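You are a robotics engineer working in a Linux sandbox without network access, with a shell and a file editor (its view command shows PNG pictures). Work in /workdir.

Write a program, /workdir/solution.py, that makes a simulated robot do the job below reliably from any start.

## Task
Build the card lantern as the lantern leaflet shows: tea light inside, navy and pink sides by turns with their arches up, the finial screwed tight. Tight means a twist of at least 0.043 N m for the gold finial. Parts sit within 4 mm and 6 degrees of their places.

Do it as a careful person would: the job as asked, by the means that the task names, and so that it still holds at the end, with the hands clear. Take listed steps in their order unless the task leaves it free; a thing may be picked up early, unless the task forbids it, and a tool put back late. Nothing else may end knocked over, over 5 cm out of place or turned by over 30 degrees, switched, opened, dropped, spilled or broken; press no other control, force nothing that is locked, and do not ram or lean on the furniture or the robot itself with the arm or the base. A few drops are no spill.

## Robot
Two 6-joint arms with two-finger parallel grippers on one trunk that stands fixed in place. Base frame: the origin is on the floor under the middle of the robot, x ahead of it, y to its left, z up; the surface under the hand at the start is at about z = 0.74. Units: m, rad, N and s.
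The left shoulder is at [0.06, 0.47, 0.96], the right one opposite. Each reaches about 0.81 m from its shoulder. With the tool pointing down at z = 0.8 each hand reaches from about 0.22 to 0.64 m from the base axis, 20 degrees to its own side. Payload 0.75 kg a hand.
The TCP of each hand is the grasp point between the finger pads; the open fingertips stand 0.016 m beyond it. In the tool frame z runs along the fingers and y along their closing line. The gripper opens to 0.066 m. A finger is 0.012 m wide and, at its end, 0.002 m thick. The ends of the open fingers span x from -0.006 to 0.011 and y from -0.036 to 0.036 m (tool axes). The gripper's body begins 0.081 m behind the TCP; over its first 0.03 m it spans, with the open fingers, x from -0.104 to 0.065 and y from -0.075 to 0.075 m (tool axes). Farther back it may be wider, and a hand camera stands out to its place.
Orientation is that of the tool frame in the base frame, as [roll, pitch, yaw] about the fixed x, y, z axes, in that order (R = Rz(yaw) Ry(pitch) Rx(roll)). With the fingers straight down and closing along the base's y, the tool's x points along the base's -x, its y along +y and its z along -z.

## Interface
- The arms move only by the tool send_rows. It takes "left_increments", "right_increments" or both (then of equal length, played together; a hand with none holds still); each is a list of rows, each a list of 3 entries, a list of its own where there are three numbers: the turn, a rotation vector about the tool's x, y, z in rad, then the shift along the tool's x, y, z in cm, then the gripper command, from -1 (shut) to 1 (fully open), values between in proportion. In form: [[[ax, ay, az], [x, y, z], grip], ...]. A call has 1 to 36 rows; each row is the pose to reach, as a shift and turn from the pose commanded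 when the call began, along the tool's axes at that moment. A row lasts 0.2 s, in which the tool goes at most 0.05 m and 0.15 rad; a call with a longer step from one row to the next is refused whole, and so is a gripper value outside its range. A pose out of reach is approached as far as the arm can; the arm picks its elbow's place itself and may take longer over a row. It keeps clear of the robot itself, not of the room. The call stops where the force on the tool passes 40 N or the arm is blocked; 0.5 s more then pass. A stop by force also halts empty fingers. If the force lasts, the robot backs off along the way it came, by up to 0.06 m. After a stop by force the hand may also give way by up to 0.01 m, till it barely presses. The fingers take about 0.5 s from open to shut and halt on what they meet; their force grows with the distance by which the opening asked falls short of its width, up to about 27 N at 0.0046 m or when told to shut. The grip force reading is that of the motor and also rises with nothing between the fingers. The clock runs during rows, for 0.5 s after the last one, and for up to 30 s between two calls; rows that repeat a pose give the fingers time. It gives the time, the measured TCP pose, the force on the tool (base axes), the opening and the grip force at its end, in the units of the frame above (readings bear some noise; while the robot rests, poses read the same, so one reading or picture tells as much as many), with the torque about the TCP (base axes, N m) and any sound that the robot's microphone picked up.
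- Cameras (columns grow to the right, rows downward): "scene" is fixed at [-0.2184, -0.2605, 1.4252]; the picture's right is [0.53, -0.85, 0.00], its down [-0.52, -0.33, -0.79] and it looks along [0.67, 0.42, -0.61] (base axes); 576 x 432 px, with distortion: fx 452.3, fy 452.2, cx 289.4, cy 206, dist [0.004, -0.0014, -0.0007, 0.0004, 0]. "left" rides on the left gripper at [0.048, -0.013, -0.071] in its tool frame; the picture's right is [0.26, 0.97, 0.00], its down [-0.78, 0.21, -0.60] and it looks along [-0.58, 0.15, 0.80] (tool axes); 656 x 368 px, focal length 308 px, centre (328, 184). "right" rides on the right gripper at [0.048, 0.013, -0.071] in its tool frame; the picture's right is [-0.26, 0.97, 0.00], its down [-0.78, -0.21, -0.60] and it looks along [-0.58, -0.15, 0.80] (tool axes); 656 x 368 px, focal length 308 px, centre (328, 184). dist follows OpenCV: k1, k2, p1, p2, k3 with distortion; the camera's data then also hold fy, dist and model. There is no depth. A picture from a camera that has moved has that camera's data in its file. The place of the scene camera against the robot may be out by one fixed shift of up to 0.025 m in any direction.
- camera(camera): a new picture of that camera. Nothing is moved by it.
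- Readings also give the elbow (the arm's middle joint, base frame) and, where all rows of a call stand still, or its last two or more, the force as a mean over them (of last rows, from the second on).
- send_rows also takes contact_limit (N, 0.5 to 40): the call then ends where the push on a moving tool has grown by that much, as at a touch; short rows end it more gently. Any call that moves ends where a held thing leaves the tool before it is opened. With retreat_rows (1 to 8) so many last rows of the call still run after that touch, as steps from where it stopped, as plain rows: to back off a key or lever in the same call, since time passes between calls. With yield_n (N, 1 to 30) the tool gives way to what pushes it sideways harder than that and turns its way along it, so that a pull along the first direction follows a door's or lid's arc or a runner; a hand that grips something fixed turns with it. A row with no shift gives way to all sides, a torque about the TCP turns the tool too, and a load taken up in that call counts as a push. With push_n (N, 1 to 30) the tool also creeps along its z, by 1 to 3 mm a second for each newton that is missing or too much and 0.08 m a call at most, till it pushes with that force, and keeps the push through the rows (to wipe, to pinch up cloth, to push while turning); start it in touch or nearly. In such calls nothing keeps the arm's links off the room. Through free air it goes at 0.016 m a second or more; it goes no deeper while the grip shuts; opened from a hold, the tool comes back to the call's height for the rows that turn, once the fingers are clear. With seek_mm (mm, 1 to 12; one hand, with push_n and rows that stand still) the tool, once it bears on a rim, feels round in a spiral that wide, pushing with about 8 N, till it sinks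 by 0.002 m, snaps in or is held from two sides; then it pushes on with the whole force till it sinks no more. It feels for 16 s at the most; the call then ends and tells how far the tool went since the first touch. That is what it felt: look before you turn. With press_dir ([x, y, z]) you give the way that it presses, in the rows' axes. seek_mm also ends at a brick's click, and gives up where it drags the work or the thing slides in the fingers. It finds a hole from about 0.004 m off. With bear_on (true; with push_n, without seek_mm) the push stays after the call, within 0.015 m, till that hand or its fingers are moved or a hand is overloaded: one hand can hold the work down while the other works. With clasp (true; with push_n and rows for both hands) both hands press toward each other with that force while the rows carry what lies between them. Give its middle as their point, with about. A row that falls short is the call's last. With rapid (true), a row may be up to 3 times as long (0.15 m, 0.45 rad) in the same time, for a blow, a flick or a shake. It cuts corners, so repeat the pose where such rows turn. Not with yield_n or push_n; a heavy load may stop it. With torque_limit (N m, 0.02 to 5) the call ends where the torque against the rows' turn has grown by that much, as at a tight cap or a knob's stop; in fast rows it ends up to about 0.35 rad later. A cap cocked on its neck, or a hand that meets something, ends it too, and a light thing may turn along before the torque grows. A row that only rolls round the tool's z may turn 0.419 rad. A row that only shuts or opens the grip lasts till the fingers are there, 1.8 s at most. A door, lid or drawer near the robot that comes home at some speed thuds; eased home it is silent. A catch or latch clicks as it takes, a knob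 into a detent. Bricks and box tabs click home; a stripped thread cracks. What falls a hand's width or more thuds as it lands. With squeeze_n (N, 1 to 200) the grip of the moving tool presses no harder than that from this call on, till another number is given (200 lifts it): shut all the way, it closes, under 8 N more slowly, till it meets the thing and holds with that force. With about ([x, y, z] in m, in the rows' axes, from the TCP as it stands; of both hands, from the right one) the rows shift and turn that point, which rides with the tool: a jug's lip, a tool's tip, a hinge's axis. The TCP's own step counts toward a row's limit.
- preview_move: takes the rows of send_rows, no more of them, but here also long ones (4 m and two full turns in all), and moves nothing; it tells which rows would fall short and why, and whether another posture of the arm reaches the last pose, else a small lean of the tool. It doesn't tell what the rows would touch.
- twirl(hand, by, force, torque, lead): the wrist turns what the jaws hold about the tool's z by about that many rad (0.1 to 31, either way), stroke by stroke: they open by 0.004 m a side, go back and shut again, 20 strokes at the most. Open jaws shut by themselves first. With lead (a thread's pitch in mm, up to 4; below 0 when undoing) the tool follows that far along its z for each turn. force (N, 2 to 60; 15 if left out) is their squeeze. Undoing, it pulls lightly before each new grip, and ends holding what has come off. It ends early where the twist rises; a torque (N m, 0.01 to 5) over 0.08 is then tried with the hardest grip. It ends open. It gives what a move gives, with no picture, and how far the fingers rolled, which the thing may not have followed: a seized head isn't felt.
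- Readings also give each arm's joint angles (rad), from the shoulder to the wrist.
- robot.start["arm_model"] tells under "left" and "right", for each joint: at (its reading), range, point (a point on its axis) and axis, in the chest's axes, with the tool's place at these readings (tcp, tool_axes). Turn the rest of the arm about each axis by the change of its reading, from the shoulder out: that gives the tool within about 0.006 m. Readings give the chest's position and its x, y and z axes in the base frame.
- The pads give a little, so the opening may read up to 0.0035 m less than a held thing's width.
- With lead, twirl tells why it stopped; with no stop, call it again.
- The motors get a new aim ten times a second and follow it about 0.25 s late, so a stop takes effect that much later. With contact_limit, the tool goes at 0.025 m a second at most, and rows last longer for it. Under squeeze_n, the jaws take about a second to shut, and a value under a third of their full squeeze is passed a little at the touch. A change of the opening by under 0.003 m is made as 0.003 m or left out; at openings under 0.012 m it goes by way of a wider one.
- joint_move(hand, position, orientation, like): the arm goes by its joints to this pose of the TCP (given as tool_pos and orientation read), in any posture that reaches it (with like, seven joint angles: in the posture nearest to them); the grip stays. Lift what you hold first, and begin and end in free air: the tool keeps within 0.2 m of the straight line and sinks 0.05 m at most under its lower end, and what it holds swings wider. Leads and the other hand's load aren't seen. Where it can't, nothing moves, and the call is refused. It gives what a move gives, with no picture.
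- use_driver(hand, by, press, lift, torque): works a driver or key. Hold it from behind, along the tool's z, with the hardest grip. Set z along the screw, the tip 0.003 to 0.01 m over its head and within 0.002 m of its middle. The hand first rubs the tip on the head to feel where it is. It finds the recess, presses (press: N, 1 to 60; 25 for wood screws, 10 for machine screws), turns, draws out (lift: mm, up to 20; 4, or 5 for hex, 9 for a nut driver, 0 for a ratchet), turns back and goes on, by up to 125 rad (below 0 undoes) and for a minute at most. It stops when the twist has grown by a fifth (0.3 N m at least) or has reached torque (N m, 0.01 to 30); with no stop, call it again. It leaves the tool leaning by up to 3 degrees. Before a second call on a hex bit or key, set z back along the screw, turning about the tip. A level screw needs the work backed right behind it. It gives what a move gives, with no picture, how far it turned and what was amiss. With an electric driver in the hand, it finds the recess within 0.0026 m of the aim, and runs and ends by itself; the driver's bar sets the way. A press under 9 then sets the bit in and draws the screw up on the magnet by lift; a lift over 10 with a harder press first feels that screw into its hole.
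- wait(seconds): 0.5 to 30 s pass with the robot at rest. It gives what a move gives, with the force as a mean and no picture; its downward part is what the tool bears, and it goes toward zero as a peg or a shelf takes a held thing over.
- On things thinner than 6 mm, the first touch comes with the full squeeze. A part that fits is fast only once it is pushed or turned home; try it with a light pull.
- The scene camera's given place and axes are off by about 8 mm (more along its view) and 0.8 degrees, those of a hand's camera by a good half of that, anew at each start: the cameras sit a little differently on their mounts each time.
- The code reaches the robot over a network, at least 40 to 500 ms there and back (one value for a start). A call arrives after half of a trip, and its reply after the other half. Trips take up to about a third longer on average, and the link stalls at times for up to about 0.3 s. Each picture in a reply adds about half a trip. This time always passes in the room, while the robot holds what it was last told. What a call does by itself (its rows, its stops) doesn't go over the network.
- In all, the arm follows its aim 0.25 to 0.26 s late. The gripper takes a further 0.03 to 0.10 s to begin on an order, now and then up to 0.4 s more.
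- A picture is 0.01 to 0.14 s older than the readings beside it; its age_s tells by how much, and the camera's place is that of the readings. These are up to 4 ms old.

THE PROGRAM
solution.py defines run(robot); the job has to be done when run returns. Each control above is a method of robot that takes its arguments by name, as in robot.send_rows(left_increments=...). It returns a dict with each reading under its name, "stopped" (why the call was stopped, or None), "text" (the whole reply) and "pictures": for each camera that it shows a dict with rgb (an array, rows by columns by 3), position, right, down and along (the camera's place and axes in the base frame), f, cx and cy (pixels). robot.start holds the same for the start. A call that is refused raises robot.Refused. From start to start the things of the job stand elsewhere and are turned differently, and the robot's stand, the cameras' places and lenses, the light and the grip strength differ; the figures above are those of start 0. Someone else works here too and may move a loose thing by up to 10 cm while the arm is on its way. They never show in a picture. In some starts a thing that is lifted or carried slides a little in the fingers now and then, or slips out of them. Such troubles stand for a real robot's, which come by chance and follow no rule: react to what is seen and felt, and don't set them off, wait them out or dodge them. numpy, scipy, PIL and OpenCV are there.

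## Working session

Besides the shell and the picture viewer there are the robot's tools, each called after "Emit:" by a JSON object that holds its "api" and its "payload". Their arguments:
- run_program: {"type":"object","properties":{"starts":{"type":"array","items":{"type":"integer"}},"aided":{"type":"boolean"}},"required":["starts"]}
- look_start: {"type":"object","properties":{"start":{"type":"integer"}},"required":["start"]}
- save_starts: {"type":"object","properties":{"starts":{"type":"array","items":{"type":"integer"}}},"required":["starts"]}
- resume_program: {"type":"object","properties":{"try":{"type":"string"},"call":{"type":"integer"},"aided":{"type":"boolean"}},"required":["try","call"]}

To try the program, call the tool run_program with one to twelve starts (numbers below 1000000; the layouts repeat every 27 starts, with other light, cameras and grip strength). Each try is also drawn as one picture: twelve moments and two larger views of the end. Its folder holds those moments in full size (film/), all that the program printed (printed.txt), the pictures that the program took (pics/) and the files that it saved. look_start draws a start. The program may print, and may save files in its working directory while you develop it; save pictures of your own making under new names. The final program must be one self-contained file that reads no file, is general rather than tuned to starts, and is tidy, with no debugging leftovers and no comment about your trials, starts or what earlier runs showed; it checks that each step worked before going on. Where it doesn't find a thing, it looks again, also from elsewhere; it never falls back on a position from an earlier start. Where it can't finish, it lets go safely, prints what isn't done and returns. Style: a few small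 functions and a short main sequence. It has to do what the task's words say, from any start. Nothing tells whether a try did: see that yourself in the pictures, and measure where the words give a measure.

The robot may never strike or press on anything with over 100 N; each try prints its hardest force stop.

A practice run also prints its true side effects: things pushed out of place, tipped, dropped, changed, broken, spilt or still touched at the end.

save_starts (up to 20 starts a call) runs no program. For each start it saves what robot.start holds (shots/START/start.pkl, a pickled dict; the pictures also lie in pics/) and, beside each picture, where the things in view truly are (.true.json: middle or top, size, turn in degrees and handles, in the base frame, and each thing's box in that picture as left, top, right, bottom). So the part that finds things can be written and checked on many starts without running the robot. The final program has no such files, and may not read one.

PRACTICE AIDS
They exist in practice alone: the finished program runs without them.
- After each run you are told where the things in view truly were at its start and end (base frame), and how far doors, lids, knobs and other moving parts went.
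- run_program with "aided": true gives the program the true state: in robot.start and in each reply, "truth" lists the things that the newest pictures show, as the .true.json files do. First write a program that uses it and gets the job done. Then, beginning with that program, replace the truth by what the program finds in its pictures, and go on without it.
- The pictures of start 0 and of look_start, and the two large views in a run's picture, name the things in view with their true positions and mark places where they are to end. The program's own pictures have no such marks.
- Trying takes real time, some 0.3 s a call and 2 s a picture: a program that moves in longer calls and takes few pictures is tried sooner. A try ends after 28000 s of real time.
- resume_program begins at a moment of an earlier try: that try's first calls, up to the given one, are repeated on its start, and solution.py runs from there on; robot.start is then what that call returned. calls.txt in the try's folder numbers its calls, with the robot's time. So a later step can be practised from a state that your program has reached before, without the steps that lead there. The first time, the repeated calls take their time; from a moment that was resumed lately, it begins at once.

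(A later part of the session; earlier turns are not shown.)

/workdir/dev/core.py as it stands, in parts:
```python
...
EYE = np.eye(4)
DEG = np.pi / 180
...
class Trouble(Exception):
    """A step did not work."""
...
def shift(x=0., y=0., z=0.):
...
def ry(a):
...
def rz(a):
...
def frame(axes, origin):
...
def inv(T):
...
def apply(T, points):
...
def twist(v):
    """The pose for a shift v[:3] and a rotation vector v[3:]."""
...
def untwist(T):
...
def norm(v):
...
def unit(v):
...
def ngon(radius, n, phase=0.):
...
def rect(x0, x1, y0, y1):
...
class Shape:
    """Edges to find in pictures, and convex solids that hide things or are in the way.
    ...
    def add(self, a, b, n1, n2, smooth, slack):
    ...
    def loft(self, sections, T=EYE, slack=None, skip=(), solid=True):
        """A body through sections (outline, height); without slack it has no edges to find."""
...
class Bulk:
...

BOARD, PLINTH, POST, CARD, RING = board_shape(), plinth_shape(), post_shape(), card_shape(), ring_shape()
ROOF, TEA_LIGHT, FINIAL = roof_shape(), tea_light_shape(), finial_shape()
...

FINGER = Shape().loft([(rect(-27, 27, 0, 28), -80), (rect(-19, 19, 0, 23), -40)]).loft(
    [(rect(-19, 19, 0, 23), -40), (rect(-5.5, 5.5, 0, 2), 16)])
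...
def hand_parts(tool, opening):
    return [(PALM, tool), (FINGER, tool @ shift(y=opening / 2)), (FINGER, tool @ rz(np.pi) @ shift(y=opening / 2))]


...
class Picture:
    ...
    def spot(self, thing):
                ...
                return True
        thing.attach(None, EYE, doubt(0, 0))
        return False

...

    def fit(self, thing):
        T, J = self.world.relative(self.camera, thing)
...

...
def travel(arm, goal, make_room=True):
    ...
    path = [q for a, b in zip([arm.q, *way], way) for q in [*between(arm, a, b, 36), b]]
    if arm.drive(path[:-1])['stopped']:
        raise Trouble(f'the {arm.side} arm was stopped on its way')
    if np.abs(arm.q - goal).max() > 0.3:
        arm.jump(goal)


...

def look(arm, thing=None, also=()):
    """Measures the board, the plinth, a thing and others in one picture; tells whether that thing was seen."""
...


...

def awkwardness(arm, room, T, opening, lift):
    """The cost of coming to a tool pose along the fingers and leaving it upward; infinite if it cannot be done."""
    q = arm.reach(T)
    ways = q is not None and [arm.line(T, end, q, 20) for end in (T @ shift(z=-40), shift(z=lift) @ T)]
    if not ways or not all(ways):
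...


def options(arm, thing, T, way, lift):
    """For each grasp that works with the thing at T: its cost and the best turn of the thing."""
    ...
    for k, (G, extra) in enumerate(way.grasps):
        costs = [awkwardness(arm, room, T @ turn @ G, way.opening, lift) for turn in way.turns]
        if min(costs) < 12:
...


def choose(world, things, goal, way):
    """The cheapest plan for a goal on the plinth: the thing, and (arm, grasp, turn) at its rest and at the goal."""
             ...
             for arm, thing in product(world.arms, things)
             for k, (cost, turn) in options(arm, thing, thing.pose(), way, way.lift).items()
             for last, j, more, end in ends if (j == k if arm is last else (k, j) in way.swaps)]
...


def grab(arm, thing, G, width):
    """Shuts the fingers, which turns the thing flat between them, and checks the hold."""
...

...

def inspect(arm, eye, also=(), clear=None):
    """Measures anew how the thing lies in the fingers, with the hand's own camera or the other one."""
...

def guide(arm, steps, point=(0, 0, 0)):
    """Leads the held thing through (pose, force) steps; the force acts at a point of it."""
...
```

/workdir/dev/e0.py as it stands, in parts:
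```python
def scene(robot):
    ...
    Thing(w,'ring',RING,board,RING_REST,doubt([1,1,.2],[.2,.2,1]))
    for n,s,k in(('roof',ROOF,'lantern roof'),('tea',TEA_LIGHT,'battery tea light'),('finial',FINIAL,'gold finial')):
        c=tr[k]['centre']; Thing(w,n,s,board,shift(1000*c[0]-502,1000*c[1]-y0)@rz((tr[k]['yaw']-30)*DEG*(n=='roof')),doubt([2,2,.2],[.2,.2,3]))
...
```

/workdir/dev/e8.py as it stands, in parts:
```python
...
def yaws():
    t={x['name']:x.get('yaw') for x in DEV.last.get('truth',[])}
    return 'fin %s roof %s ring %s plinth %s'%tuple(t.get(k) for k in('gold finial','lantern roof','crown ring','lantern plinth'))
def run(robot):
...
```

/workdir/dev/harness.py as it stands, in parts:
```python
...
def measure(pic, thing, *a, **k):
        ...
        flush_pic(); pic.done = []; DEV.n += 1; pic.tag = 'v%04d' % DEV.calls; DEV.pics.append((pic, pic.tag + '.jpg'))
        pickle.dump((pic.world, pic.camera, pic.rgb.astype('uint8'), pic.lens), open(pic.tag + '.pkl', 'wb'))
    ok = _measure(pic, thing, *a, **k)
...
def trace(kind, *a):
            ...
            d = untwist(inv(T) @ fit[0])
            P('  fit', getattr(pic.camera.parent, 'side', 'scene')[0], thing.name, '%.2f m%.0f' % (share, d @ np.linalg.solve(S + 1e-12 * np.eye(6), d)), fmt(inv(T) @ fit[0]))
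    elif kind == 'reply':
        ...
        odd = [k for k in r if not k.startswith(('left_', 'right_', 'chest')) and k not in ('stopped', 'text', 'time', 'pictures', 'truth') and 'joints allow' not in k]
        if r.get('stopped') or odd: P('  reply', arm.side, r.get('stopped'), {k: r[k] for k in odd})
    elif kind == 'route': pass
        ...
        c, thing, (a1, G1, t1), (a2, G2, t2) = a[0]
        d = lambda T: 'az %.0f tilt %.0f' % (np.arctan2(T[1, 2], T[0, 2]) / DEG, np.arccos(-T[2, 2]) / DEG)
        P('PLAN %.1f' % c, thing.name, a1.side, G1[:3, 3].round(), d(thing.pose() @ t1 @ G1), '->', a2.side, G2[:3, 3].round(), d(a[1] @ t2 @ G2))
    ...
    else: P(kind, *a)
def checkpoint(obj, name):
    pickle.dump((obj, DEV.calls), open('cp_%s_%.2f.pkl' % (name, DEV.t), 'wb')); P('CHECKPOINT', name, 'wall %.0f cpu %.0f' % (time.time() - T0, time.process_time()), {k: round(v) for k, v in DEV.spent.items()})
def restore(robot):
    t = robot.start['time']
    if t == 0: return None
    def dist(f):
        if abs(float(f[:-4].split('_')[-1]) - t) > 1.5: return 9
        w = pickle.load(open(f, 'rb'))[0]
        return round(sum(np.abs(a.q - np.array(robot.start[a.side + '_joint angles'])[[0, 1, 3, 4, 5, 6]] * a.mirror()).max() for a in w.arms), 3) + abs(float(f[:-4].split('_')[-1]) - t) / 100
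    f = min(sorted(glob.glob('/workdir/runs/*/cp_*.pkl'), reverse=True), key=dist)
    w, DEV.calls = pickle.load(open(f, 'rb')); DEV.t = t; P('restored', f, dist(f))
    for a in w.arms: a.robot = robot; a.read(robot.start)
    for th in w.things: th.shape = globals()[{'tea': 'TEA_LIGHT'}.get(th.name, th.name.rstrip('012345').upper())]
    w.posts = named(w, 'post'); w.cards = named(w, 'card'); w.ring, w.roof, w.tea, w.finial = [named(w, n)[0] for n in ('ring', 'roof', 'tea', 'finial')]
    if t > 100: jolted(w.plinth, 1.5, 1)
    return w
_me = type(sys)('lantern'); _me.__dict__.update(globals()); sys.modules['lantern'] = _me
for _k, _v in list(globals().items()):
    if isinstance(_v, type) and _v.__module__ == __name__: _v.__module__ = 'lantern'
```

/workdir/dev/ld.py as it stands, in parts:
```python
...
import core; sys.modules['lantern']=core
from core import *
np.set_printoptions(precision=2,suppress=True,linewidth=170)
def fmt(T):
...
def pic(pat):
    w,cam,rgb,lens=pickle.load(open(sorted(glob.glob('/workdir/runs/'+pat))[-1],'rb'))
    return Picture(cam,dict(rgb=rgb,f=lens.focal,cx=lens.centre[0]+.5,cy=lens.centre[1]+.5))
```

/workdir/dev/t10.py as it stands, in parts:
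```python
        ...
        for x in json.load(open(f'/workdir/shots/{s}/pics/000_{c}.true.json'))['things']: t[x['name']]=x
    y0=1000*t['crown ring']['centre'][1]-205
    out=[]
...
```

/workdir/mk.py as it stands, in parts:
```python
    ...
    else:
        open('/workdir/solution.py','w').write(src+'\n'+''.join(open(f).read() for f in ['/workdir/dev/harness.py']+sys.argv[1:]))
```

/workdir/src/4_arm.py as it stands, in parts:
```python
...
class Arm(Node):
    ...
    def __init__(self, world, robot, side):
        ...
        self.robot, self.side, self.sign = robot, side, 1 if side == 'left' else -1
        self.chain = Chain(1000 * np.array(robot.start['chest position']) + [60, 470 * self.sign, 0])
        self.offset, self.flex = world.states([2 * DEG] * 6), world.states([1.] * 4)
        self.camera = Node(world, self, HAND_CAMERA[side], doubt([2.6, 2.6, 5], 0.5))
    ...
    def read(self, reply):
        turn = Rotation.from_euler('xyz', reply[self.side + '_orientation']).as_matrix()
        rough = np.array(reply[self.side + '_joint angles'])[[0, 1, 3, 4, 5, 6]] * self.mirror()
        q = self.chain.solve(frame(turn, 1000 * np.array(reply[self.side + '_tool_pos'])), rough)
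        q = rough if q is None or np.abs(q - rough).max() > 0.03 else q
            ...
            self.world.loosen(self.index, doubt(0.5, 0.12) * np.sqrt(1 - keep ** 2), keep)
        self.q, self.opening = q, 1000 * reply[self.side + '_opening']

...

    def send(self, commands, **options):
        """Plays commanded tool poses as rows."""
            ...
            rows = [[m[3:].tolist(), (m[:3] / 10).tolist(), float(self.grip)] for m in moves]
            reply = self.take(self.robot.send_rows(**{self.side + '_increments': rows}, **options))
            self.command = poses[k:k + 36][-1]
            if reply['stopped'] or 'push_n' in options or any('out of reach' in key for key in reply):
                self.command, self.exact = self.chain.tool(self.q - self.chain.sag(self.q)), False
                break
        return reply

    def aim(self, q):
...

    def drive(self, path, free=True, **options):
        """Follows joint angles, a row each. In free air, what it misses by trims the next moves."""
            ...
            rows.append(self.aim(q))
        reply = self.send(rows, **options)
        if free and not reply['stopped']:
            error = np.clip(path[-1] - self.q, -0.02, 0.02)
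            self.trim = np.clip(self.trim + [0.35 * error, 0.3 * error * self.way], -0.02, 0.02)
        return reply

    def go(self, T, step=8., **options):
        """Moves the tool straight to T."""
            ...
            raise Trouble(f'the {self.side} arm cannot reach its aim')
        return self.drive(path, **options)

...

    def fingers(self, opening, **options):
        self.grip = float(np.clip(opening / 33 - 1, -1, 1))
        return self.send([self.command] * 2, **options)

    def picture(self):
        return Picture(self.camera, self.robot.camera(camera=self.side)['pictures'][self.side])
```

```bash
cd /workdir && python - <<'E'
def sub(p,a,b,n=1):
    s=open(p).read(); assert s.count(a)>=1,(p,a); open(p,'w').write(s.replace(a,b))
def between(p,a,b,new):
    s=open(p).read(); i=s.index(a); j=s.index(b,i) if b else len(s); open(p,'w').write(s[:i]+new+s[j:])
p='src/2_parts.py'
between(p,"FINGER = Shape()","PALM = ",'''FINGERS = {s: Shape().loft([(rect(-27, 27, *sorted([0, 28 * s])), -80), (rect(-20, 21, *sorted([0, 24 * s])), -40)]).loft(
    [(rect(-20, 21, *sorted([0, 24 * s])), -40), (rect(-1.7, 8.7, *sorted([0, 2 * s])), 16)]) for s in (1, -1)}
''')
between(p,"FINGERS = {","PALM = ",'''FINGERS, OPEN_TIPS = {1: finger_shape(1), -1: finger_shape(-1)}, tips_shape()
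''')
sub(p,"BOARD, PLINTH, POST, CARD, RING =",'''def finger_shape(side):
    base, knee, tip = [(rect(x0, x1, *sorted([0, thick * side])), z)
                       for x0, x1, thick, z in ((-27, 27, 28, -80), (-20, 21, 24, -40), (-1.7, 8.7, 2, 16))]
    return Shape().loft([base, knee]).loft([knee, tip])


def tips_shape():
    s = Shape()
    for side in (1, -1):
        s.loft([(rect(-11.6, 15.2, *sorted([35.5 * side, 46.9 * side])), -15),
                (rect(-1.5, 8.5, *sorted([33 * side, 34.6 * side])), 16)], slack=0.8, skip=[0])
    s.edges[:, 12] = True
    return s


BOARD, PLINTH, POST, CARD, RING =''')
sub(p,"    return [(PALM, tool), (FINGER, tool @ shift(y=opening / 2)), (FINGER, tool @ rz(np.pi) @ shift(y=opening / 2))]",
"    return [(PALM, tool), *[(finger, tool @ shift(y=side * opening / 2)) for side, finger in FINGERS.items()]]")

p='src/3_vision.py'
between(p,"    def fit(self, thing):",None,'''    def fit(self, node, shape, others):
        T, J = self.world.relative(self.camera, node)
        S = J @ self.world.P @ J.T
        fits = [self.refine(shape, start, T, S, others) for start in self.search(shape, T, S, others)]
        share, *fit = max(fits, key=lambda f: f[0], default=[0])
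        trace('fit', self, node, share, T, S, fit)
        return share, fit

    def fingertips(self):
        """Measures by the open fingertips how the camera sits on its hand."""
        share, fit = self.fit(self.camera.parent, OPEN_TIPS, Bulk([(LINK, shift(z=-1000))]))
        if share > 0.65:
            self.world.fuse(self.camera, self.camera.parent, *fit)

    def measure(self, thing, least=0.5):
        """Measures the thing's pose, which may also have slid unnoticed; tells whether it was seen."""
        world, others = self.world, self.others(thing)
        share, fit = self.fit(thing, thing.shape, others)
        if 0 < share < 0.75 and thing.leeway():
            before = world.P
            world.loosen(*thing.leeway(), 1)
            wider = self.fit(thing, thing.shape, others)
            if wider[0] > max(share + 0.1, least + 0.1):
                share, fit = wider
            else:
                world.P = before
        if share >= least:
            world.fuse(self.camera, thing, *fit)
        return share >= least

''')
sub(p,"        thing.attach(None, EYE, doubt(0, 0))\n        return False","        thing.parent = None\n        return False")

p='src/4_arm.py'
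sub(p,"world.states([2 * DEG] * 6)","world.states(np.array([1.5, 1.5, 1.5, 3.5, 2, 2]) * DEG)")
sub(p,'''            if reply['stopped'] or 'push_n' in options or any('out of reach' in key for key in reply):
                self.command, self.exact = self.chain.tool(self.q - self.chain.sag(self.q)), False
                break
        return reply
''','''            if reply['stopped'] or any('out of reach' in key for key in reply):
                self.command, self.exact = self.chain.tool(self.q - self.chain.sag(self.q)), False
                if reply['stopped']:
                    raise Trouble(f'the {self.side} arm stopped: {reply["stopped"]}')
                return
''')
sub(p,"def send(self, commands, **options):","def send(self, commands):")
sub(p,"self.robot.send_rows(**{self.side + '_increments': rows}, **options)","self.robot.send_rows(**{self.side + '_increments': rows})")
sub(p,"def drive(self, path, free=True, **options):","def drive(self, path, free=True):")
sub(p,'''        reply = self.send(rows, **options)
        if free and not reply['stopped']:''','''        self.send(rows)
        if free:''')
sub(p,'''-0.02, 0.02)
        return reply
''','''-0.02, 0.02)
''')
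sub(p,"def go(self, T, step=8., **options):","def go(self, T, step=8., free=True):")
sub(p,"return self.drive(path, **options)","self.drive(path, free)")
sub(p,"def fingers(self, opening, **options):","def fingers(self, opening):")
sub(p,"return self.send([self.command] * 2, **options)","self.send([self.command] * 2)")

p='src/5_plan.py'
sub(p,'''    if arm.drive(path[:-1])['stopped']:
        raise Trouble(f'the {arm.side} arm was stopped on its way')
''','''    arm.drive(path[:-1])
''')

p='src/6_hands.py'
sub(p,'''def look(arm, thing=None, also=()):''','''def deep(point, azimuth, tilt):
    """A pinch above a point that has the lowest corner of the fingertips at its height."""
    return pinch(np.add(point, [0, 0, 10 * np.cos(tilt * DEG) + 8.5 * np.sin(tilt * DEG)]), azimuth, tilt)


def stray(thing, T, F=EYE):
    """How far a thing is from the pose T, in mm and degrees along the axes F of that pose."""
    return untwist(inv(T @ F) @ thing.pose() @ F) / doubt(1, 1)


def look(arm, thing=None, also=()):''')
sub(p,'''def awkwardness(''','''def shaken(things):
    """Allows for the wobble of parts that sit at their places, and for the plinth's having slid."""
    for thing in things:
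        thing.world.loosen(thing.index, doubt([0.15, 0.15, 0.05], [1.8, 1.8, 1.5]) if thing.shape is POST
                           else doubt([1, 1, 0.4], [0.3, 0.3, 2]))
    jolted(things[0].world.plinth, 0.5, 0.4)


def awkwardness(''')
sub(p,'''def choose(world, things, goal, way):''','''def lift(thing, way):
    return way.heights[1] if thing.parent is thing.world.plinth else way.lift


def choose(world, things, goal, way):''')
sub(p,"options(arm, thing, thing.pose(), way, way.lift)","options(arm, thing, thing.pose(), way, lift(thing, way))")
sub(p,"def awkwardness(arm, room, T, opening, lift):","def awkwardness(arm, room, T, opening, rise):")
sub(p,"shift(z=lift) @ T)]","shift(z=rise) @ T)]")
sub(p,"def options(arm, thing, T, way, lift):","def options(arm, thing, T, way, rise):")
sub(p,"way.opening, lift) for turn","way.opening, rise) for turn")
between(p,"def grab(",'def inspect(','''def grab(arm, thing, G, way):
    """Goes to a grasp and shuts the fingers, which turns the thing flat between them; checks the hold."""
    arm.go(thing.pose() @ G, 5)
    arm.settle(thing.pose() @ G)
    arm.fingers(0)
    trace('grab', thing.name, arm.opening)
    if not way.width - 4.5 < arm.opening < way.width + 2:
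        back_off(arm, way.opening)
        raise Trouble(f'the {thing.name} is not between the fingers')
    error = untwist(inv(arm.pose()) @ thing.pose() @ G) * [1, 0, 1, 0, 1, 0]
    arm.pads.attach(arm, EYE, doubt([1.5, 0.3, 1.5], [1, 2, 1]))
    thing.attach(arm.pads, twist(error) @ inv(G), doubt(0.05, 0.05))
    arm.held = thing


def back_off(arm, opening, distance=40):
    arm.held = None
    arm.fingers(opening)
    arm.go(arm.pose() @ shift(z=-distance), 5)


def overviews(arm):
    """Takes pictures of the board from several sides."""
    for x, y, azimuth, tilt, distance in ((-20, 30, 30, 0, 300), (-20, 30, 80, 10, 230), (-20, 30, 50, 35, 230),
                                          (-20, 30, -10, 5, 250), (-70, 200, 15, 5, 290)):
        poses = [arm.world.board.pose() @ shift(x, y * arm.sign) @ pointing(-azimuth * arm.sign, tilt)
                 @ shift(*-apply(HAND_CAMERA[arm.side], (distance + far) * unit(np.array([0, -0.15, 1]))))
                 for far in (0, 40, 80)]
        for q in map(arm.reach, poses):
            if q is not None and surroundings(arm, other=False).gap(body(arm, q)) > 30:
                travel(arm, q)
                yield arm.picture()
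                break


def find(arm, thing):
    """Searches for a thing that is not where it was, first from here and then from elsewhere."""
    def pictures():
        yield arm.picture()
        arm.fingers(66)
        arm.go(shift(z=70) @ arm.pose(), 20)
        yield arm.picture()
        for eye in (arm, partner(arm)):
            yield from overviews(eye)

    for picture in pictures():
        picture.measure(arm.world.plinth)
        if picture.spot(thing):
            return
    raise Trouble(f'the {thing.name} is nowhere to be seen')


def pick(world, thing, goal, way):
    """Lifts the thing from wherever it lies by now, and keeps the plan for setting it."""
    arm = world.arms[1]
    for _ in range(5):
        if not thing.parent:
            find(arm, thing)
        _, (arm, G, turn), world.plan = choose(world, [thing], goal, way)
        thing.turn(turn)
        expected, rise = thing.pose(), lift(thing, way)
        arm.fingers(way.opening)
        travel(arm, arm.reach(expected @ G @ shift(z=-40)))
        if not look(arm, thing):
            find(arm, thing)
        elif norm(stray(thing, expected)) < 15:
            grab(arm, thing, G, way)
            arm.go(shift(z=rise) @ arm.pose(), 3, False)
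            return jolted(world.board, 0.4, 0.07)
    raise Trouble(f'the {thing.name} is not seen well enough')


def hand_over(giver, G, way):
    """Passes the held thing to the other hand, which takes it from the opposite side."""
    world, thing, taker, G = giver.world, giver.held, partner(giver), rz(np.pi) @ G
    room = Bulk(world.placed([thing]) + [(ROOM, world.board.pose())])

    def cost(T):
        postures = [(arm, arm.reach(T @ grasp @ shift(z=-z)))
                    for arm, grasp in ((giver, inv(giver.hold())), (taker, G)) for z in (0, 50)]
        if any(q is None for _, q in postures):
            return np.inf
        return sum(strain(q) + 0.1 * norm(q[3:]) + max(30 - room.gap(body(arm, q)), 0) for arm, q in postures)

    places = [shift(x, y, z) @ rz((yaw + 90 + 90 * giver.sign) * DEG)
              for x, y, z, yaw in product((330, 370, 410), (-50, 0, 50), (880, 930), (-15, 0, 15))]
    travel(giver, giver.reach(min(places, key=cost) @ inv(giver.hold())))
    inspect(giver, taker)
    taker.fingers(way.opening + 6)
    travel(taker, taker.reach(thing.pose() @ G @ shift(z=-50)), False)
    grab(taker, thing, G, way)
    thing.turn(rz(np.pi))
    back_off(giver, way.opening + 6, 50)


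def fetch(world, thing, goal, way):
    """Gets the thing into the hand that is to set it; gives that arm and the goal turned to suit."""
    if not any(arm.held for arm in world.arms):
        pick(world, thing, goal, way)
    arm, G, turn = world.plan
    if not arm.held:
        hand_over(partner(arm), G, way)
    return arm, goal @ turn


''')
between(p,"def guide(",None,'''def guide(arm, steps, hold=None):
    """Leads the held thing through (pose, force) steps."""
    hold, q, path = arm.hold() if hold is None else hold, arm.q, []
    for T, force in steps:
        q = arm.reach(T @ inv(hold), q)
        if q is None:
            raise Trouble(f'the {arm.side} arm cannot reach its aim')
        path.append(q + arm.exert(q, hold[:3, 3], force))
    arm.drive(path, not any(np.any(force) for _, force in steps))


def carry(arm, T, step=5.):
    arm.go(T @ inv(arm.hold()), step)


def sweep(arm, poses):
    """The room that the arm takes up now and with the held thing at these poses."""
    postures = [arm.reach(T @ inv(arm.hold())) for T in poses]
    return Bulk([part for q in [arm.q, *postures] for part in arm.parts(q)])


def release(arm, opening, goal, sigmas):
    """Relaxes, lets go of a thing that sits at its goal and draws back along the fingers."""
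    world, thing = arm.world, arm.held
    world.fuse(world.plinth, thing, goal, np.diag((sigmas + doubt([0.3, 0.3, 1], 0.5)) ** -2), np.zeros(6))
    arm.send([arm.chain.tool(arm.q - arm.chain.sag(arm.q))] * 2)
    thing.attach(world.plinth, goal, sigmas)
    back_off(arm, opening)


def verify(eye, thing, also=()):
    """Checks in a picture, if need be from elsewhere, that a thing which was let go sits at its place."""
    for again in range(3):
        if again:
            station(eye, [thing], None, True)
            thing.world.loosen(thing.index, doubt([2, 2, 4], 2), 1)
        seen = look(eye, thing, also)
        off = stray(thing, thing.parent.pose() @ thing.rest)
        trace('VERIFY', thing.name, seen, off, fmt(thing.world.plinth.local()))
        if seen and norm(off[:3]) < 2.5 and norm(off[3:5]) < 4:
            return
    if not seen:
        thing.parent = None
    raise Trouble(f'the {thing.name} does not sit at its place')

''')
E
cat > src/7_steps.py <<'E'

# ------------------------------------------------------------------- the steps

DOWN, FREE = np.array([0, 0, -1.]), np.zeros(3)
BY_THE_SIDES = Handling([(pinch((0, 0, 15.5), 0, tilt) @ shift(-2, 0, -5), 0.02 * tilt) for tilt in (20, 30, 40)],
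                        18, 37, 60, 40)
BY_THE_SHAFT = Handling([(pinch((-1.5, 0, height), azimuth, tilt), 0.08 * height + 0.01 * abs(tilt - 42))
                         for azimuth, height, tilt in product((90, 270), (38, 46, 58), (28, 35, 42, 50, 58, 66))],
                        3, 14, 26, 32)
BY_THE_TOP = Handling([(pinch((0, y, 92), 90, tilt), 0.01 * tilt + (y < 0)) for y in (6, -15) for tilt in range(20, 71, 10)],
                      2, 2, 14, 25, (30, 120), [(k, j) for k, j in product(range(6, 12), repeat=2) if k + j > 16])
BY_THE_WALL = Handling([(deep((44.15, -2 * np.sin(azimuth * DEG), -3), azimuth, tilt), 0.01 * tilt)
                        for azimuth in (90, 270) for tilt in (20, 30, 40, 50, 58, 66)], 6, 29.5, 42, 30)
BY_THE_BOSS = Handling([(deep((0, -1, 39), 90, tilt), 0.01 * tilt) for tilt in range(20, 71, 10)], 6, 25.8, 42, 30)
BY_THE_BARREL = Handling([(deep((0, 0, 2.8), 0, tilt), 0.05 * abs(tilt - 40)) for tilt in (30, 40, 50, 60)],
                         18, 22, 40, 30, (6, 25))


def upon(base, goal):
    """A goal on the plinth as it lies on a part that sits a little off its own place."""
    return base.pose() @ inv(base.rest) @ goal


def feed(arm, T, force=2.):
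    """Lowers the held thing to T in short stretches, so that it never presses hard; gives the height that is left."""
    height = stray(arm.held, T)[2]
    while height > -2:
        guide(arm, [(T @ shift(z=max(height - d, -1)), force * DOWN) for d in range(1, 6)])
        before, height = height, stray(arm.held, T)[2]
        trace(' feed', stray(arm.held, T))
        if height > before - 1 or height < 1:
            break
    return height


def set_tea_light(arm, goal):
    """Stirs the tea light into the plinth's recess."""
    world, light = arm.world, arm.held
    travel(arm, arm.reach(world.plinth.pose() @ goal @ shift(z=25) @ inv(arm.hold()) @ shift(z=-20)))
    inspect(arm, arm)
    T = world.plinth.pose() @ goal
    carry(arm, T @ shift(z=9))
    trace(' hover', stray(light, T))
    guide(arm, [(T @ shift(z=h), FREE) for h in (7, 5.5)] + [(T @ shift(*xy, 4), DOWN) for xy in [*ngon(1.3, 8), (0, 0)]])
    trace(' stir', stray(light, T))
    height = feed(arm, T, 1.)
    jolted(world.plinth, 1.5, 1)
    if height > 3:
        arm.go(shift(z=25) @ arm.pose(), 3, False)
        raise Trouble('the tea light does not go into the recess')
    release(arm, 60, goal, doubt([0.7, 0.7, 2], [3, 3, 0.1]))
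    verify(arm, light)


def set_post(arm, goal):
    """Dips the leaning post's low corner into the socket, pushes it into the socket's corner and stands it up."""
    world, post = arm.world, arm.held
    F = max((rz(a * DEG) for a in (60, 180, 300)), key=lambda R: abs((arm.hold() @ R)[1, 0]))

    def at(u, v, h, lean=11.):
        return world.plinth.pose() @ goal @ F @ shift(u, v, h) @ ry(lean * DEG) @ inv(F)

    def where():
        trace(' at', stray(post, at(0, 0, 0, 0), F))
        return stray(post, at(0, 0, 0, 0), F)

    travel(arm, arm.reach(at(-4.5, 0, 26) @ inv(arm.hold()) @ shift(z=-25)))
    inspect(arm, arm)
    carry(arm, at(-4.5, 0, 21), 4)
    ahead = (at(0, 0, 0, 0) @ F)[:3, 0]
    guide(arm, [(at(-4.5, 0, h), f * DOWN) for h, f in ((19, 0), (17, 0), (15.5, 0), (14.5, 0), (14, 0.6), (14, 1.5))]
          + [(at(u, 0, 13.5), 1.5 * DOWN) for u in (-3, -1.5, 0)])
    for push in (0.8, 1.5, 2.3):
        u, _, h = where()[:3]
        if u > 1.8 or h < 11:
            break
        guide(arm, [(at(0, v, 13), 1.5 * DOWN + push * ahead) for v in (0, 1, 1, 0, -1, -1, 0)])
    u = where()[0]
    guide(arm, [(at(u, 0, 13 - 4 * f, 11 * (1 - f)), 2.5 * DOWN + (1 - f) * ahead) for f in np.linspace(0, 1, 10)])
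    jolted(world.plinth, 3, 2.5)
    if where()[2] > 10.5 or feed(arm, world.plinth.pose() @ goal) > 3:
        arm.go(shift(z=22) @ arm.pose(), 3, False)
        raise Trouble('the post does not go into its socket')
    release(arm, 26, goal, doubt([0.2, 0.2, 2], [1.5, 1.5, 2]))
    verify(arm, post)


def set_side(arm, goal):
    """Swings the card into the grooves like a door, one edge after the other, and rocks it down them."""
    world, card, eye = arm.world, arm.held, partner(arm)
    posts = [min(world.named('post'), key=lambda p: norm(p.local()[:3, 3] - apply(goal, [0, y, 0]))) for y in (26, -26)]

    def at(across, along, h, angle=0.):
        """The card with the foot of its leading edge at this point."""
        return world.plinth.pose() @ goal @ shift(across, along, h) @ rz(angle * DEG) @ shift(0, -23, 0)

    def groove(post, h):
        across, along, _ = apply(inv(at(0, 23, 0)) @ post.pose(), [0, 0, h + 14])
        return across, abs(along) - 5.5

    def depth():
        """How deep the card's lower corners are in both grooves."""
        shaken(posts)
        world.loosen(arm.pads.index, doubt([0.2, 0.05, 0.2], [0.2, 0.5, 0.2]), 1)
        seen = look(eye, card, posts)
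        corners = apply(inv(at(0, 23, 0)) @ card.pose(), [[0, 23, 0], [0, -23, 0]])
        trace(' depth', seen, corners.ravel(), np.array([(abs(y) - groove(p, h)[1], groove(p, h)[0]) for p, (_, y, h) in zip(posts, corners)]).ravel())
        return seen * min(abs(y) - groove(post, h)[1] for post, (_, y, h) in zip(posts, corners))

    def rock(top, end, cycles):
        phases = np.linspace(0, 1, int(14 * cycles) + 1)[1:]
        guide(arm, [(at(0, 23, -7) @ ry(min(2.8 / (h + 7), 3 * DEG) * np.sin(2 * np.pi * cycles * f)) @ shift(z=h + 7), FREE)
                    for f, h in zip(phases, top + (end - top) * phases)] + [(at(0, 23, end), FREE)])

    out = np.sign(goal[:2, 0] @ goal[:2, 3])
    s = min((out, -out), key=lambda s: strain(arm.reach(at(0, 27, 122, 22 * s) @ inv(arm.hold()))) + 0.3 * (s != out))
    travel(arm, arm.reach(at(0, 16, 122, 22 * s) @ inv(arm.hold())))
    shaken(posts)
    inspect(arm, eye, posts, sweep(arm, [at(0, 23, h) for h in (120, 70, 30)]))
    n, mouth = groove(posts[0], 100)
    carry(arm, at(n - s, min(16, mouth - 4), 92, 22 * s), 3)
    guide(arm, [(at(*door), FREE) for door in [(n - s, e, 92, 22 * s) for e in np.linspace(17, 25, 6)]
                + [(n + d * s, 25.5, 92, 22 * s) for d in np.linspace(-0.5, 2, 4)]
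                + [(n + 2 * s * f, 27, 92, 22 * s * f) for f in np.linspace(1, 0, 9)]
                + [(n * (1 - f), 27 - 4 * f, 92 - 4 * f) for f in np.linspace(0, 1, 4)]])
    depth()
    rock(88, 52, 1)
    depth()
    for _ in range(3):
        rock(52, 30, 1.5)
        if depth() > 0.6:
            release(arm, 14, goal, doubt([0.3, 0.5, 12], 1))
            shaken(posts)
            return verify(eye, card, posts)
        rock(30, 52, 1)
    carry(arm, at(0, 23, 122))
    raise Trouble(f'the {card.name} does not go into its grooves')


def set_lid(arm, goal):
    """Lowers the ring onto the posts, or the roof into the ring, while the other hand's camera watches."""
    world, lid, eye = arm.world, arm.held, partner(arm)
    beneath = world.named('post' if lid.shape is RING else 'crown ring')

    def at(h, x=0., y=0.):
        return upon(world.plinth if lid.shape is RING else beneath[0], goal) @ shift(x, y, h)

    def watch():
        shaken(beneath)
        world.loosen(arm.pads.index, doubt(0.2, [0.2, 1, 0.2]), 1)
        look(eye, lid, beneath)
        trace(' lid', stray(lid, at(0)), fmt(arm.pads.local()))
        return stray(lid, at(0))

    travel(arm, arm.reach(at(34) @ inv(arm.hold())))
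    shaken(beneath)
    if lid.shape is ROOF:
        inspect(arm, arm, beneath)
    inspect(arm, eye, beneath, sweep(arm, [at(0), at(15)]))
    carry(arm, at(15), 3)
    watch()
    for h in (12, 10):
        carry(arm, at(h), 1)
    guide(arm, [(at(h), DOWN * (h < 8)) for h in (8.5, 7.5, 6.5, 5.5, 4.5, 4.5)])
    for radius in (1.5, 3, 4.5, 0):
        off = watch()
        if off[2] < 5 and norm(off[3:5]) < 1.5:
            feed(arm, at(0), 1.5)
            release(arm, 42, goal, doubt([1, 1, 2], 1))
            shaken(beneath)
            return verify(eye, lid, beneath)
        if radius:
            guide(arm, [(at(5, *xy), DOWN) for xy in [*ngon(radius, 12), (radius, 0), (0, 0)]])
    carry(arm, at(25))
    raise Trouble(f'the {lid.name} does not go home')


class Screw:
    """Turns the finial on the roof's stud by swinging the hand round it."""

    def __init__(self, arm, goal):
        self.arm, self.world, self.finial, self.hold = arm, arm.world, arm.held, arm.hold()
        self.roof, self.goal = arm.world.named('roof')[0], goal
        self.axis = shift(*upon(self.roof, goal)[:3, 3])
        facing = np.arctan2(goal[1, 0], goal[0, 0]) / DEG
        angles = [a for a in facing + np.arange(-90, 91, 5) if strain(arm.reach(self.at(a, 4) @ inv(self.hold))) < 2]
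        if len(angles) < 6:
            raise Trouble('the hand has no room to turn the finial')
        self.first, self.last = max(angles), min(angles)

    def at(self, angle, h):
        return self.axis @ shift(z=h) @ rz(angle * DEG)

    def height(self):
        return (inv(upon(self.roof, self.goal)) @ self.finial.pose())[2, 3]

    def swing(self, a, b, force, step=7.5, sink=0.):
        guide(self.arm, [(self.at(x, self.height() - sink), force * DOWN)
                         for x in np.linspace(a, b, int(abs(a - b) / step) + 2)[1:]], self.hold)

    def watch(self, centre=True):
        """Measures the roof and the finial; gives the roof's heading."""
        shaken([self.roof])
        jolted(self.world.plinth, 0.5, 1 if centre else 4)
        seen = look(self.arm, self.roof, [self.finial])
        if centre:
            self.axis, self.hold = shift(*upon(self.roof, self.goal)[:3, 3]), self.arm.hold() if self.arm.held else self.hold
        trace(' screw', seen, '%.2f' % self.height(), fmt(inv(self.axis) @ self.finial.pose()), '%.1f' % (untwist(upon(self.roof, EYE))[5] / DEG))
        return untwist(upon(self.roof, EYE))[5] / DEG

    def start(self):
        """Sets the finial on the stud with a first stroke, and leaves it there."""
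        arm = self.arm
        travel(arm, arm.reach(self.at(self.first, 24) @ inv(self.hold)))
        inspect(arm, arm, [self.roof])
        for h in (15, 12, 10.5):
            if h > 11:
                self.watch()
            carry(arm, self.at(self.first, h), 1 if h < 15 else 3)
        guide(arm, [(self.at(self.first, h), DOWN * (h < 8)) for h in (9.5, 8.5, 7.5, 6.5, 6, 6)])
        self.swing(self.first, self.last, 1.5, sink=0.5)
        self.world.loosen(arm.pads.index, doubt(0.4, [0.2, 1, 0.2]), 1)
        self.watch()
        if self.height() > 6.7 or norm((inv(self.axis) @ self.finial.pose())[:2, 3]) > 1.5:
            arm.go(shift(z=20) @ arm.pose(), 3, False)
            raise Trouble('the finial does not take the thread')
        height, arm.held = self.height(), None
        self.finial.attach(self.roof, shift(z=BOSS_TOP), doubt([0.1, 0.1, 0.5], [0.5, 0.5, 0.1]))
        self.world.x[self.finial.index[2]] = height

    def regrip(self, angle):
        """Lets go, swings back from that angle and looks; gives the heading of the roof at rest."""
        self.arm.fingers(36)
        self.swing(angle, self.first, 0)
        self.world.loosen(self.finial.index, doubt([0, 0, 0.3], 0), 1)
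        return self.watch()

    def run_down(self):
        """Screws with long strokes till less than a turn is left; the thread's pitch is 1 mm."""
        for _ in range(int(11 * 360 / (self.first - self.last))):
            self.regrip(self.last)
            if self.height() < 0.9:
                return
            self.arm.fingers(0)
            self.swing(self.first, self.last, 1)
            self.world.x[self.finial.index[2]] -= (self.first - self.last) / 360 / 2
        raise Trouble('the finial does not go down the thread')

    def tighten(self):
        """Presses the lantern onto the mat and turns on in short steps, till the fingers slip or the plinth does.

        Either takes several times the twist that is asked for. It shows in the roof's being dragged round.
        """
        rest, tight = self.watch(), False
        for _ in range(int(640 / (self.first - self.last))):
            self.arm.fingers(0)
            drags = []
            for angle in np.arange(self.first - 12, self.last - 1, -12):
                self.swing(angle + 12, angle, 3.5, 4)
                drags.append(rest - self.watch(False))
                tight = drags[-1] > 8 or sum(drag > 2 for drag in drags[-3:]) == 3
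                if tight:
                    break
            rest = self.regrip(angle)
            if tight and self.height() < 0.5:
                break
        back_off(self.arm, 40)
        if self.height() > 0.5:
            raise Trouble('the finial does not seat')


def set_finial(arm, goal):
    screw = Screw(arm, goal)
    screw.start()
    screw.run_down()
    screw.tighten()

E
cat > src/8_main.py <<'E'

# --------------------------------------------------------------------- the job

STEPS = [('tea light', RECESS, BY_THE_SIDES, set_tea_light),
         *[('post', SOCKETS[k] @ shift(z=4), BY_THE_SHAFT, set_post) for k in (5, 4, 0, 3, 1, 2)],
         *[('navy side', SIDES[k], BY_THE_TOP, set_side) for k in (5, 3, 1)],
         *[('pink side', SIDES[k], BY_THE_TOP, set_side) for k in (0, 2, 4)],
         ('crown ring', CROWN, BY_THE_WALL, set_lid),
         ('roof', CROWN, BY_THE_BOSS, set_lid),
         ('finial', CROWN @ shift(z=BOSS_TOP), BY_THE_BARREL, set_finial)]


def lay_out(world, scene):
    """Finds the board roughly in the scene picture and enters the kit, with the parts that have holders in them."""
    camera = Node(world, None, frame(np.transpose([scene[axis] for axis in ('right', 'down', 'along')]),
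                                     1000 * np.array(scene['position'])), doubt(0, 0))
    board = world.board = Thing(world, 'board', BOARD, None, Picture(camera, scene).locate(), doubt([20, 20, 3], [0.1, 0.1, 1.5]))
    world.plinth = Thing(world, 'plinth', PLINTH, board, EYE, doubt([0.3, 0.3, 0.05], [0.02, 0.02, 0.2]))
    for T in STAND:
        Thing(world, 'post', POST, board, T, doubt([0.3, 0.3, 0.1], [1, 1, 2]))
    for T in RACK:
        Thing(world, 'side', CARD, board, T @ ry(-1.3 * DEG), doubt([0.5, 1, 0.1], [0.2, 1.5, 1]))
    Thing(world, 'crown ring', RING, board, RING_REST, doubt([1, 1, 0.2], [0.2, 0.2, 1]))
    for name, shape in (('roof', ROOF), ('tea light', TEA_LIGHT), ('finial', FINIAL)):
        Thing(world, name, shape)


def survey(world):
    """Looks the board over: finds the loose parts, tells the sides apart, and learns the arms' and cameras' errors."""
    votes = {card: np.zeros(len(PALETTE)) for card in world.named('side')}
    for arm in world.arms:
        arm.fingers(66)
        travel(arm, home(arm), False)
    for arm in world.arms:
        known = False
        for k, picture in enumerate(overviews(arm)):
            if k == 0:
                picture.fingertips()
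            known = picture.measure(world.plinth, 0.5 if known else 0.7) or known
            if known:
                picture.measure(world.board)
                for thing in world.things[1:]:
                    if thing in votes:
                        votes[thing] += np.bincount(picture.shows(thing), minlength=len(PALETTE))
                    elif not thing.parent:
                        picture.spot(thing)
        if not known:
            raise Trouble('the plinth is not seen')
        travel(arm, home(arm))
    for card, count in votes.items():
        card.name = 'navy side' if count[NAVY] > count[PINK] else 'pink side'
        trace(' colour', card.name, count)
    if len(world.named('navy side')) != 3:
        raise Trouble('the colours of the sides are not clear')


def recover(world, thing, way):
    """After a failure: a thing that has left the fingers has to be found anew."""
    for arm in world.arms:
        if arm.held and arm.opening < way.width - 4.5:
            arm.held = thing.parent = None


def assemble(world, name, goal, way, setter):
    """Fetches a part and sets it at its goal, in several goes if need be."""
    things = [t for t in world.named(name) if t.parent is not world.plinth]
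    thing = choose(world, things, goal, way)[0] if len(things) > 1 else things[0]
    for _ in range(6):
        try:
            return setter(*fetch(world, thing, goal, way))
        except Trouble as why:
            print(f'Once more, since {why}.')
            recover(world, thing, way)
    raise Trouble(f'the {name} could not be set')


def put_down(arm):
    """Sets what the hand still holds on a free patch of the mat."""
    world, room = arm.world, surroundings(arm, other=False)
    places = [world.board.pose() @ shift(x, y) @ rz(a * DEG)
              for x, y, a in product((-150, -110), range(-240, 241, 60), range(0, 360, 30))]

    def cost(T):
        q = arm.reach(T @ shift(z=25) @ inv(arm.hold()))
        return np.inf if q is None else strain(q) - room.gap(body(arm, q))

    T = min(places, key=cost)
    travel(arm, arm.reach(T @ shift(z=25) @ inv(arm.hold())))
    feed(arm, T, 1.)
    arm.held.attach(world.board, inv(world.board.pose()) @ T, doubt(2, 2))
    back_off(arm, min(arm.opening + 14, 66))


def clear_hands(world):
    for arm in sorted(world.arms, key=lambda a: not a.held):
        try:
            if arm.held:
                put_down(arm)
            travel(arm, home(arm))
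        except (Trouble, arm.robot.Refused) as why:
            print(f'The {arm.side} hand is not clear: {why}.')


def run(robot):
    world, todo = World(), list(STEPS)
    for side in ('left', 'right'):
        Arm(world, robot, side)
    lay_out(world, robot.start['pictures']['scene'])
    try:
        survey(world)
        while todo:
            assemble(world, *todo[0])
            todo.pop(0)
        print('The lantern is built.')
    except (Trouble, robot.Refused) as why:
        print(f'Stopped, since {why}. Not done: {", ".join(step[0] for step in todo)}.')
    clear_hands(world)
E
python - <<'E'
import re
p='/workdir/dev/harness.py'; s=open(p).read()
s=s[:s.index('def checkpoint(')]+'''def checkpoint(obj, name):
    pickle.dump((obj, DEV.calls), open('cp_%s_%.2f.pkl' % (name.replace(' ', ''), DEV.t), 'wb')); P('CHECKPOINT', name, 'wall %.0f cpu %.0f' % (time.time() - T0, time.process_time()), {k: round(v) for k, v in DEV.spent.items()})
SHAPES = {k: v for k, v in list(globals().items()) if isinstance(v, Shape)}
def shape_named(n): return globals()[n]
Shape.__reduce__ = lambda s: (shape_named, (next(k for k, v in SHAPES.items() if v is s),))
def restore(robot):
    t = robot.start['time']
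    def dist(f):
        if abs(float(f[:-4].split('_')[-1]) - t) > 1.5: return 9
        try: w = pickle.load(open(f, 'rb'))[0]
        except Exception: return 9
        return round(sum(np.abs(a.q - np.array(robot.start[a.side + '_joint angles'])[[0, 1, 3, 4, 5, 6]] * a.mirror()).max() for a in w.arms), 3) + abs(float(f[:-4].split('_')[-1]) - t) / 100
    f = min(sorted(glob.glob('/workdir/runs/*/cp_*.pkl'), reverse=True), key=dist)
    w, DEV.calls = pickle.load(open(f, 'rb')); DEV.t = t; P('restored', f, dist(f))
    for a in w.arms: a.robot = robot; a.read(robot.start)
    return w
_assemble, _survey, _run, _fetch = assemble, survey, run, fetch
def assemble(world, name, *a):
    _assemble(world, name, *a); world.done += 1; checkpoint(world, name)
def fetch(world, *a):
    r = _fetch(world, *a); checkpoint(world, 'held'); return r
def survey(world):
    _survey(world); sd = np.sqrt(np.diag(world.P)); world.done = 0
    for a in world.arms: P('off', world.x[a.offset] / DEG, sd[a.offset] / DEG, 'mount', world.x[a.camera.index] / doubt(1, 1), sd[a.camera.index][:3])
    P('board', fmt(world.board.pose())); checkpoint(world, 'survey')
def run(robot):
    robot = Spy(robot)
    try:
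        if robot.start['time'] == 0: return _run(robot)
        w = restore(robot)
        for step in STEPS[w.done:][:globals().get('ONLY', 99)]: assemble(w, *step)
        if w.done == len(STEPS): clear_hands(w)
    finally: flush_pic(); P('END')
_me = type(sys)('lantern'); _me.__dict__.update(globals()); sys.modules['lantern'] = _me
for _k, _v in list(globals().items()):
    if (isinstance(_v, type) or _k == 'shape_named') and _v.__module__ == __name__: _v.__module__ = 'lantern'
'''
s=s.replace("pickle.dump((pic.world, pic.camera, pic.rgb.astype('uint8'), pic.lens), open(pic.tag + '.pkl', 'wb'))","pickle.dump((pic.world, pic.camera, cv2.imencode('.png', pic.rgb.astype('uint8'))[1], pic.lens), open(pic.tag + '.pkl', 'wb'))")
s=s.replace("[0], thing.name, '%.2f m","[0], getattr(thing, 'name', 'tips'), '%.2f m")
s=s.replace("if r.get('stopped') or odd: P('  reply', arm.side, r.get('stopped'), {k: r[k] for k in odd})","if r.get('stopped') or odd: P('  reply', arm.side, r.get('stopped'), {k: r[k] for k in odd}, arm.opening, r[arm.side + '_grip_force'], r[arm.side + '_contact_force'])")
open(p,'w').write(s)
p='/workdir/dev/ld.py'; s=open(p).read()
s=s.replace("    return Picture(cam,dict(rgb=rgb,","    if rgb.ndim<3: rgb=cv2.imdecode(rgb,1)\n    return Picture(cam,dict(rgb=rgb,")
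s=s.replace("from core import *","from core import *\ncore.shape_named=lambda n:getattr(core,n)")
open(p,'w').write(s)
E
cat > dev/mock.py <<'E'
"kinematic mock: python mock.py START"
from ld import *
import core,json,os
S=int(sys.argv[1]); V=len(sys.argv)>2
d=pickle.load(open(f'/workdir/shots/{S}/start.pkl','rb'))
t={}
for c in('scene','left','right'):
    for x in json.load(open(f'/workdir/shots/{S}/pics/000_{c}.true.json'))['things']: t[x['name']]=x
y0=1000*t['crown ring']['centre'][1]-205
class Mock:
    class Refused(Exception): pass
    def __init__(s):
        s.start=d; s.r=dict(d); s.t=0; s.n=0; s.pics=0
    def arm(s,side): return next(a for a in s.w.arms if a.side==side)
    def reply(s,side,T,grip=None):
        a=s.arm(side); q=a.chain.solve(T,a.q); assert q is not None; sag=a.chain.sag(q); q=q+sag-np.array([2.5,8+340*abs(sag[1]),6,3,2.5,3])/1000*a.way*(grip is not None); T=a.chain.tool(q); r=s.r=dict(s.r); s.n+=1
        r[side+'_tool_pos']=T[:3,3]/1000; r[side+'_orientation']=Rotation.from_matrix(T[:3,:3]).as_euler('xyz'); r[side+'_joint angles']=np.insert(q*a.mirror(),2,0)
        if grip is not None: r[side+'_opening']=(grip+1)*.033 if grip>-1 else (s.way.width-1)/1000
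        r['stopped']=None; return r
    def send_rows(s,**k):
        (key,rows),=k.items(); side=key.split('_')[0]; a=s.arm(side); s.t+=.2*len(rows)+.8
        return s.reply(side,a.command@twist(np.r_[np.array(rows[-1][1])*10,rows[-1][0]]),rows[-1][2])
    def joint_move(s,hand,**k): s.t+=1; return s.reply(hand,s.arm(hand).command)
robot=Mock()
class Pic:
    def __init__(s,camera,data): s.camera=camera; s.world=robot.w=camera.world; robot.pics+=1; robot.t+=.4; s.lens=Lens(308,(328,184),(656,368))
    def locate(s): return shift(502,y0,750)
    def fingertips(s): pass
    others=Picture.others
    def measure(s,thing,least=.5):
        T=inv(s.camera.pose())@thing.pose(); n=len(s.lens.visible(thing.shape,T,s.others(thing))[0])
        if n<12: return False
        w=s.world
        if thing.name=='finial' and thing.parent.__dict__.get('name')=='roof': w.x[thing.index[2]]=max(w.x[thing.index[2]]-.14*(robot.n>getattr(robot,'ln',0)+2),0); robot.ln=robot.n
        w.fuse(s.camera,thing,T,information(s.lens,T,thing.shape,s.others(thing)),np.zeros(6)); return True
    def shows(s,thing): return [NAVY if s.world.things.index(thing)%2==0 else PINK]
    def spot(s,thing):
        k={'roof':'lantern roof','tea light':'battery tea light','finial':'gold finial'}[thing.name]; x=t.get(k,dict(centre=[.39,y0/1000+(.04 if k[0]=='b' else -.04)],yaw=0)); c=x['centre']
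        thing.attach(s.world.board,shift(1000*c[0]-502,1000*c[1]-y0)@rz((x['yaw']-30)*DEG),doubt(2,2))
        p=apply(inv(s.camera.pose())@thing.pose(),thing.shape.core); u=s.lens.project(p); vis=((u>0)&(u<[656,368])).all(1)&~s.others(thing).hides(p,np.zeros(3))
        if vis.mean()>.6: return True
        thing.parent=None; return False
core.Picture=Pic; core.Arm.picture=lambda a:Pic(a.camera,None); core.fmt=fmt
last=[None]
def trace(k,*a):
    if k=='plan':
        c,thing,(a1,G1,t1),(a2,G2,t2)=a[0]
        dd=lambda T:'az %.0f tilt %.0f'%(np.arctan2(T[1,2],T[0,2])/DEG,np.arccos(-T[2,2])/DEG)
        m='PLAN %.1f %s%d %s %s %s -> %s %s'%(c,thing.name,thing.world.things.index(thing),a1.side,G1[:3,3].round(),dd(thing.pose()@t1@G1),a2.side,dd(a[1]@t2@G2))
        if m!=last[0]: print('%4.0f'%robot.t,m)
        last[0]=m
    elif V and k not in('reply','route'): print(k,*a)
core.trace=trace
_a=core.assemble
def assemble(world,name,goal,way,setter):
    robot.way=way
    if name=='tea light': print('unseen',[x.name for x in world.things[1:] if not x.parent])
    _a(world,name,goal,way,setter)
core.assemble=assemble
_s=core.Screw.start
def start(s): print('stroke',s.first,s.last); _s(s)
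core.Screw.start=start
t0=time.time(); core.run(robot); print('start',S,'y0',y0,'robot time %.0f calls %d pics %d cpu %.0f'%(robot.t,robot.n,robot.pics,time.time()-t0))
E
python mk.py && cd dev && timeout 550 python mock.py 0
```

```text
unseen []
  76 PLAN 2.5 tea light16 left [-2.  0. 27.] az -120 tilt 20 -> left az -40 tilt 20
 108 PLAN 6.3 post2 left [-2. -4. 42.] az 30 tilt 42 -> left az -60 tilt 42
 142 PLAN 7.5 post4 left [-1.  3. 43.] az -30 tilt 28 -> left az -60 tilt 28
 184 PLAN 6.7 post3 left [-1.  5. 41.] az -30 tilt 58 -> left az -60 tilt 58
 220 PLAN 6.4 post5 left [-2. -3. 43.] az 30 tilt 28 -> left az -60 tilt 28
 255 PLAN 6.4 post6 left [-2. -3. 43.] az 30 tilt 28 -> left az -60 tilt 28
 288 PLAN 6.3 post7 left [-2. -5. 42.] az -90 tilt 50 -> left az -0 tilt 50
 329 PLAN 0.8 navy side8 right [-0.  2. 97.] az 88 tilt 40 -> right az 30 tilt 40
 379 PLAN 0.8 navy side10 right [-0.  2. 97.] az 88 tilt 40 -> right az 90 tilt 40
 438 PLAN 6.0 navy side12 right [ -0. -17.  98.] az 86 tilt 20 -> left az -30 tilt 70
 526 PLAN 1.6 pink side13 right [-0.  0. 94.] az 90 tilt 70 -> right az 90 tilt 70
 574 PLAN 1.0 pink side11 right [-0.  1. 96.] az 89 tilt 50 -> right az 30 tilt 50
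 625 PLAN 5.8 pink side9 right [ -0. -17.  98.] az 86 tilt 20 -> left az -30 tilt 70
 739 PLAN 0.8 crown ring14 left [44. -4. 15.] az 30 tilt 20 -> left az -90 tilt 20
 788 PLAN 0.8 roof15 right [-0. -4. 57.] az -3 tilt 30 -> right az 30 tilt 30
 841 PLAN 2.5 finial17 left [-4.  0. 21.] az -18 tilt 40 -> left az -80 tilt 40
stroke 9.999999999999972 -110.00000000000003
The lantern is built.
start 0 y0 10.0 robot time 1042 calls 356 pics 143 cpu 93
```

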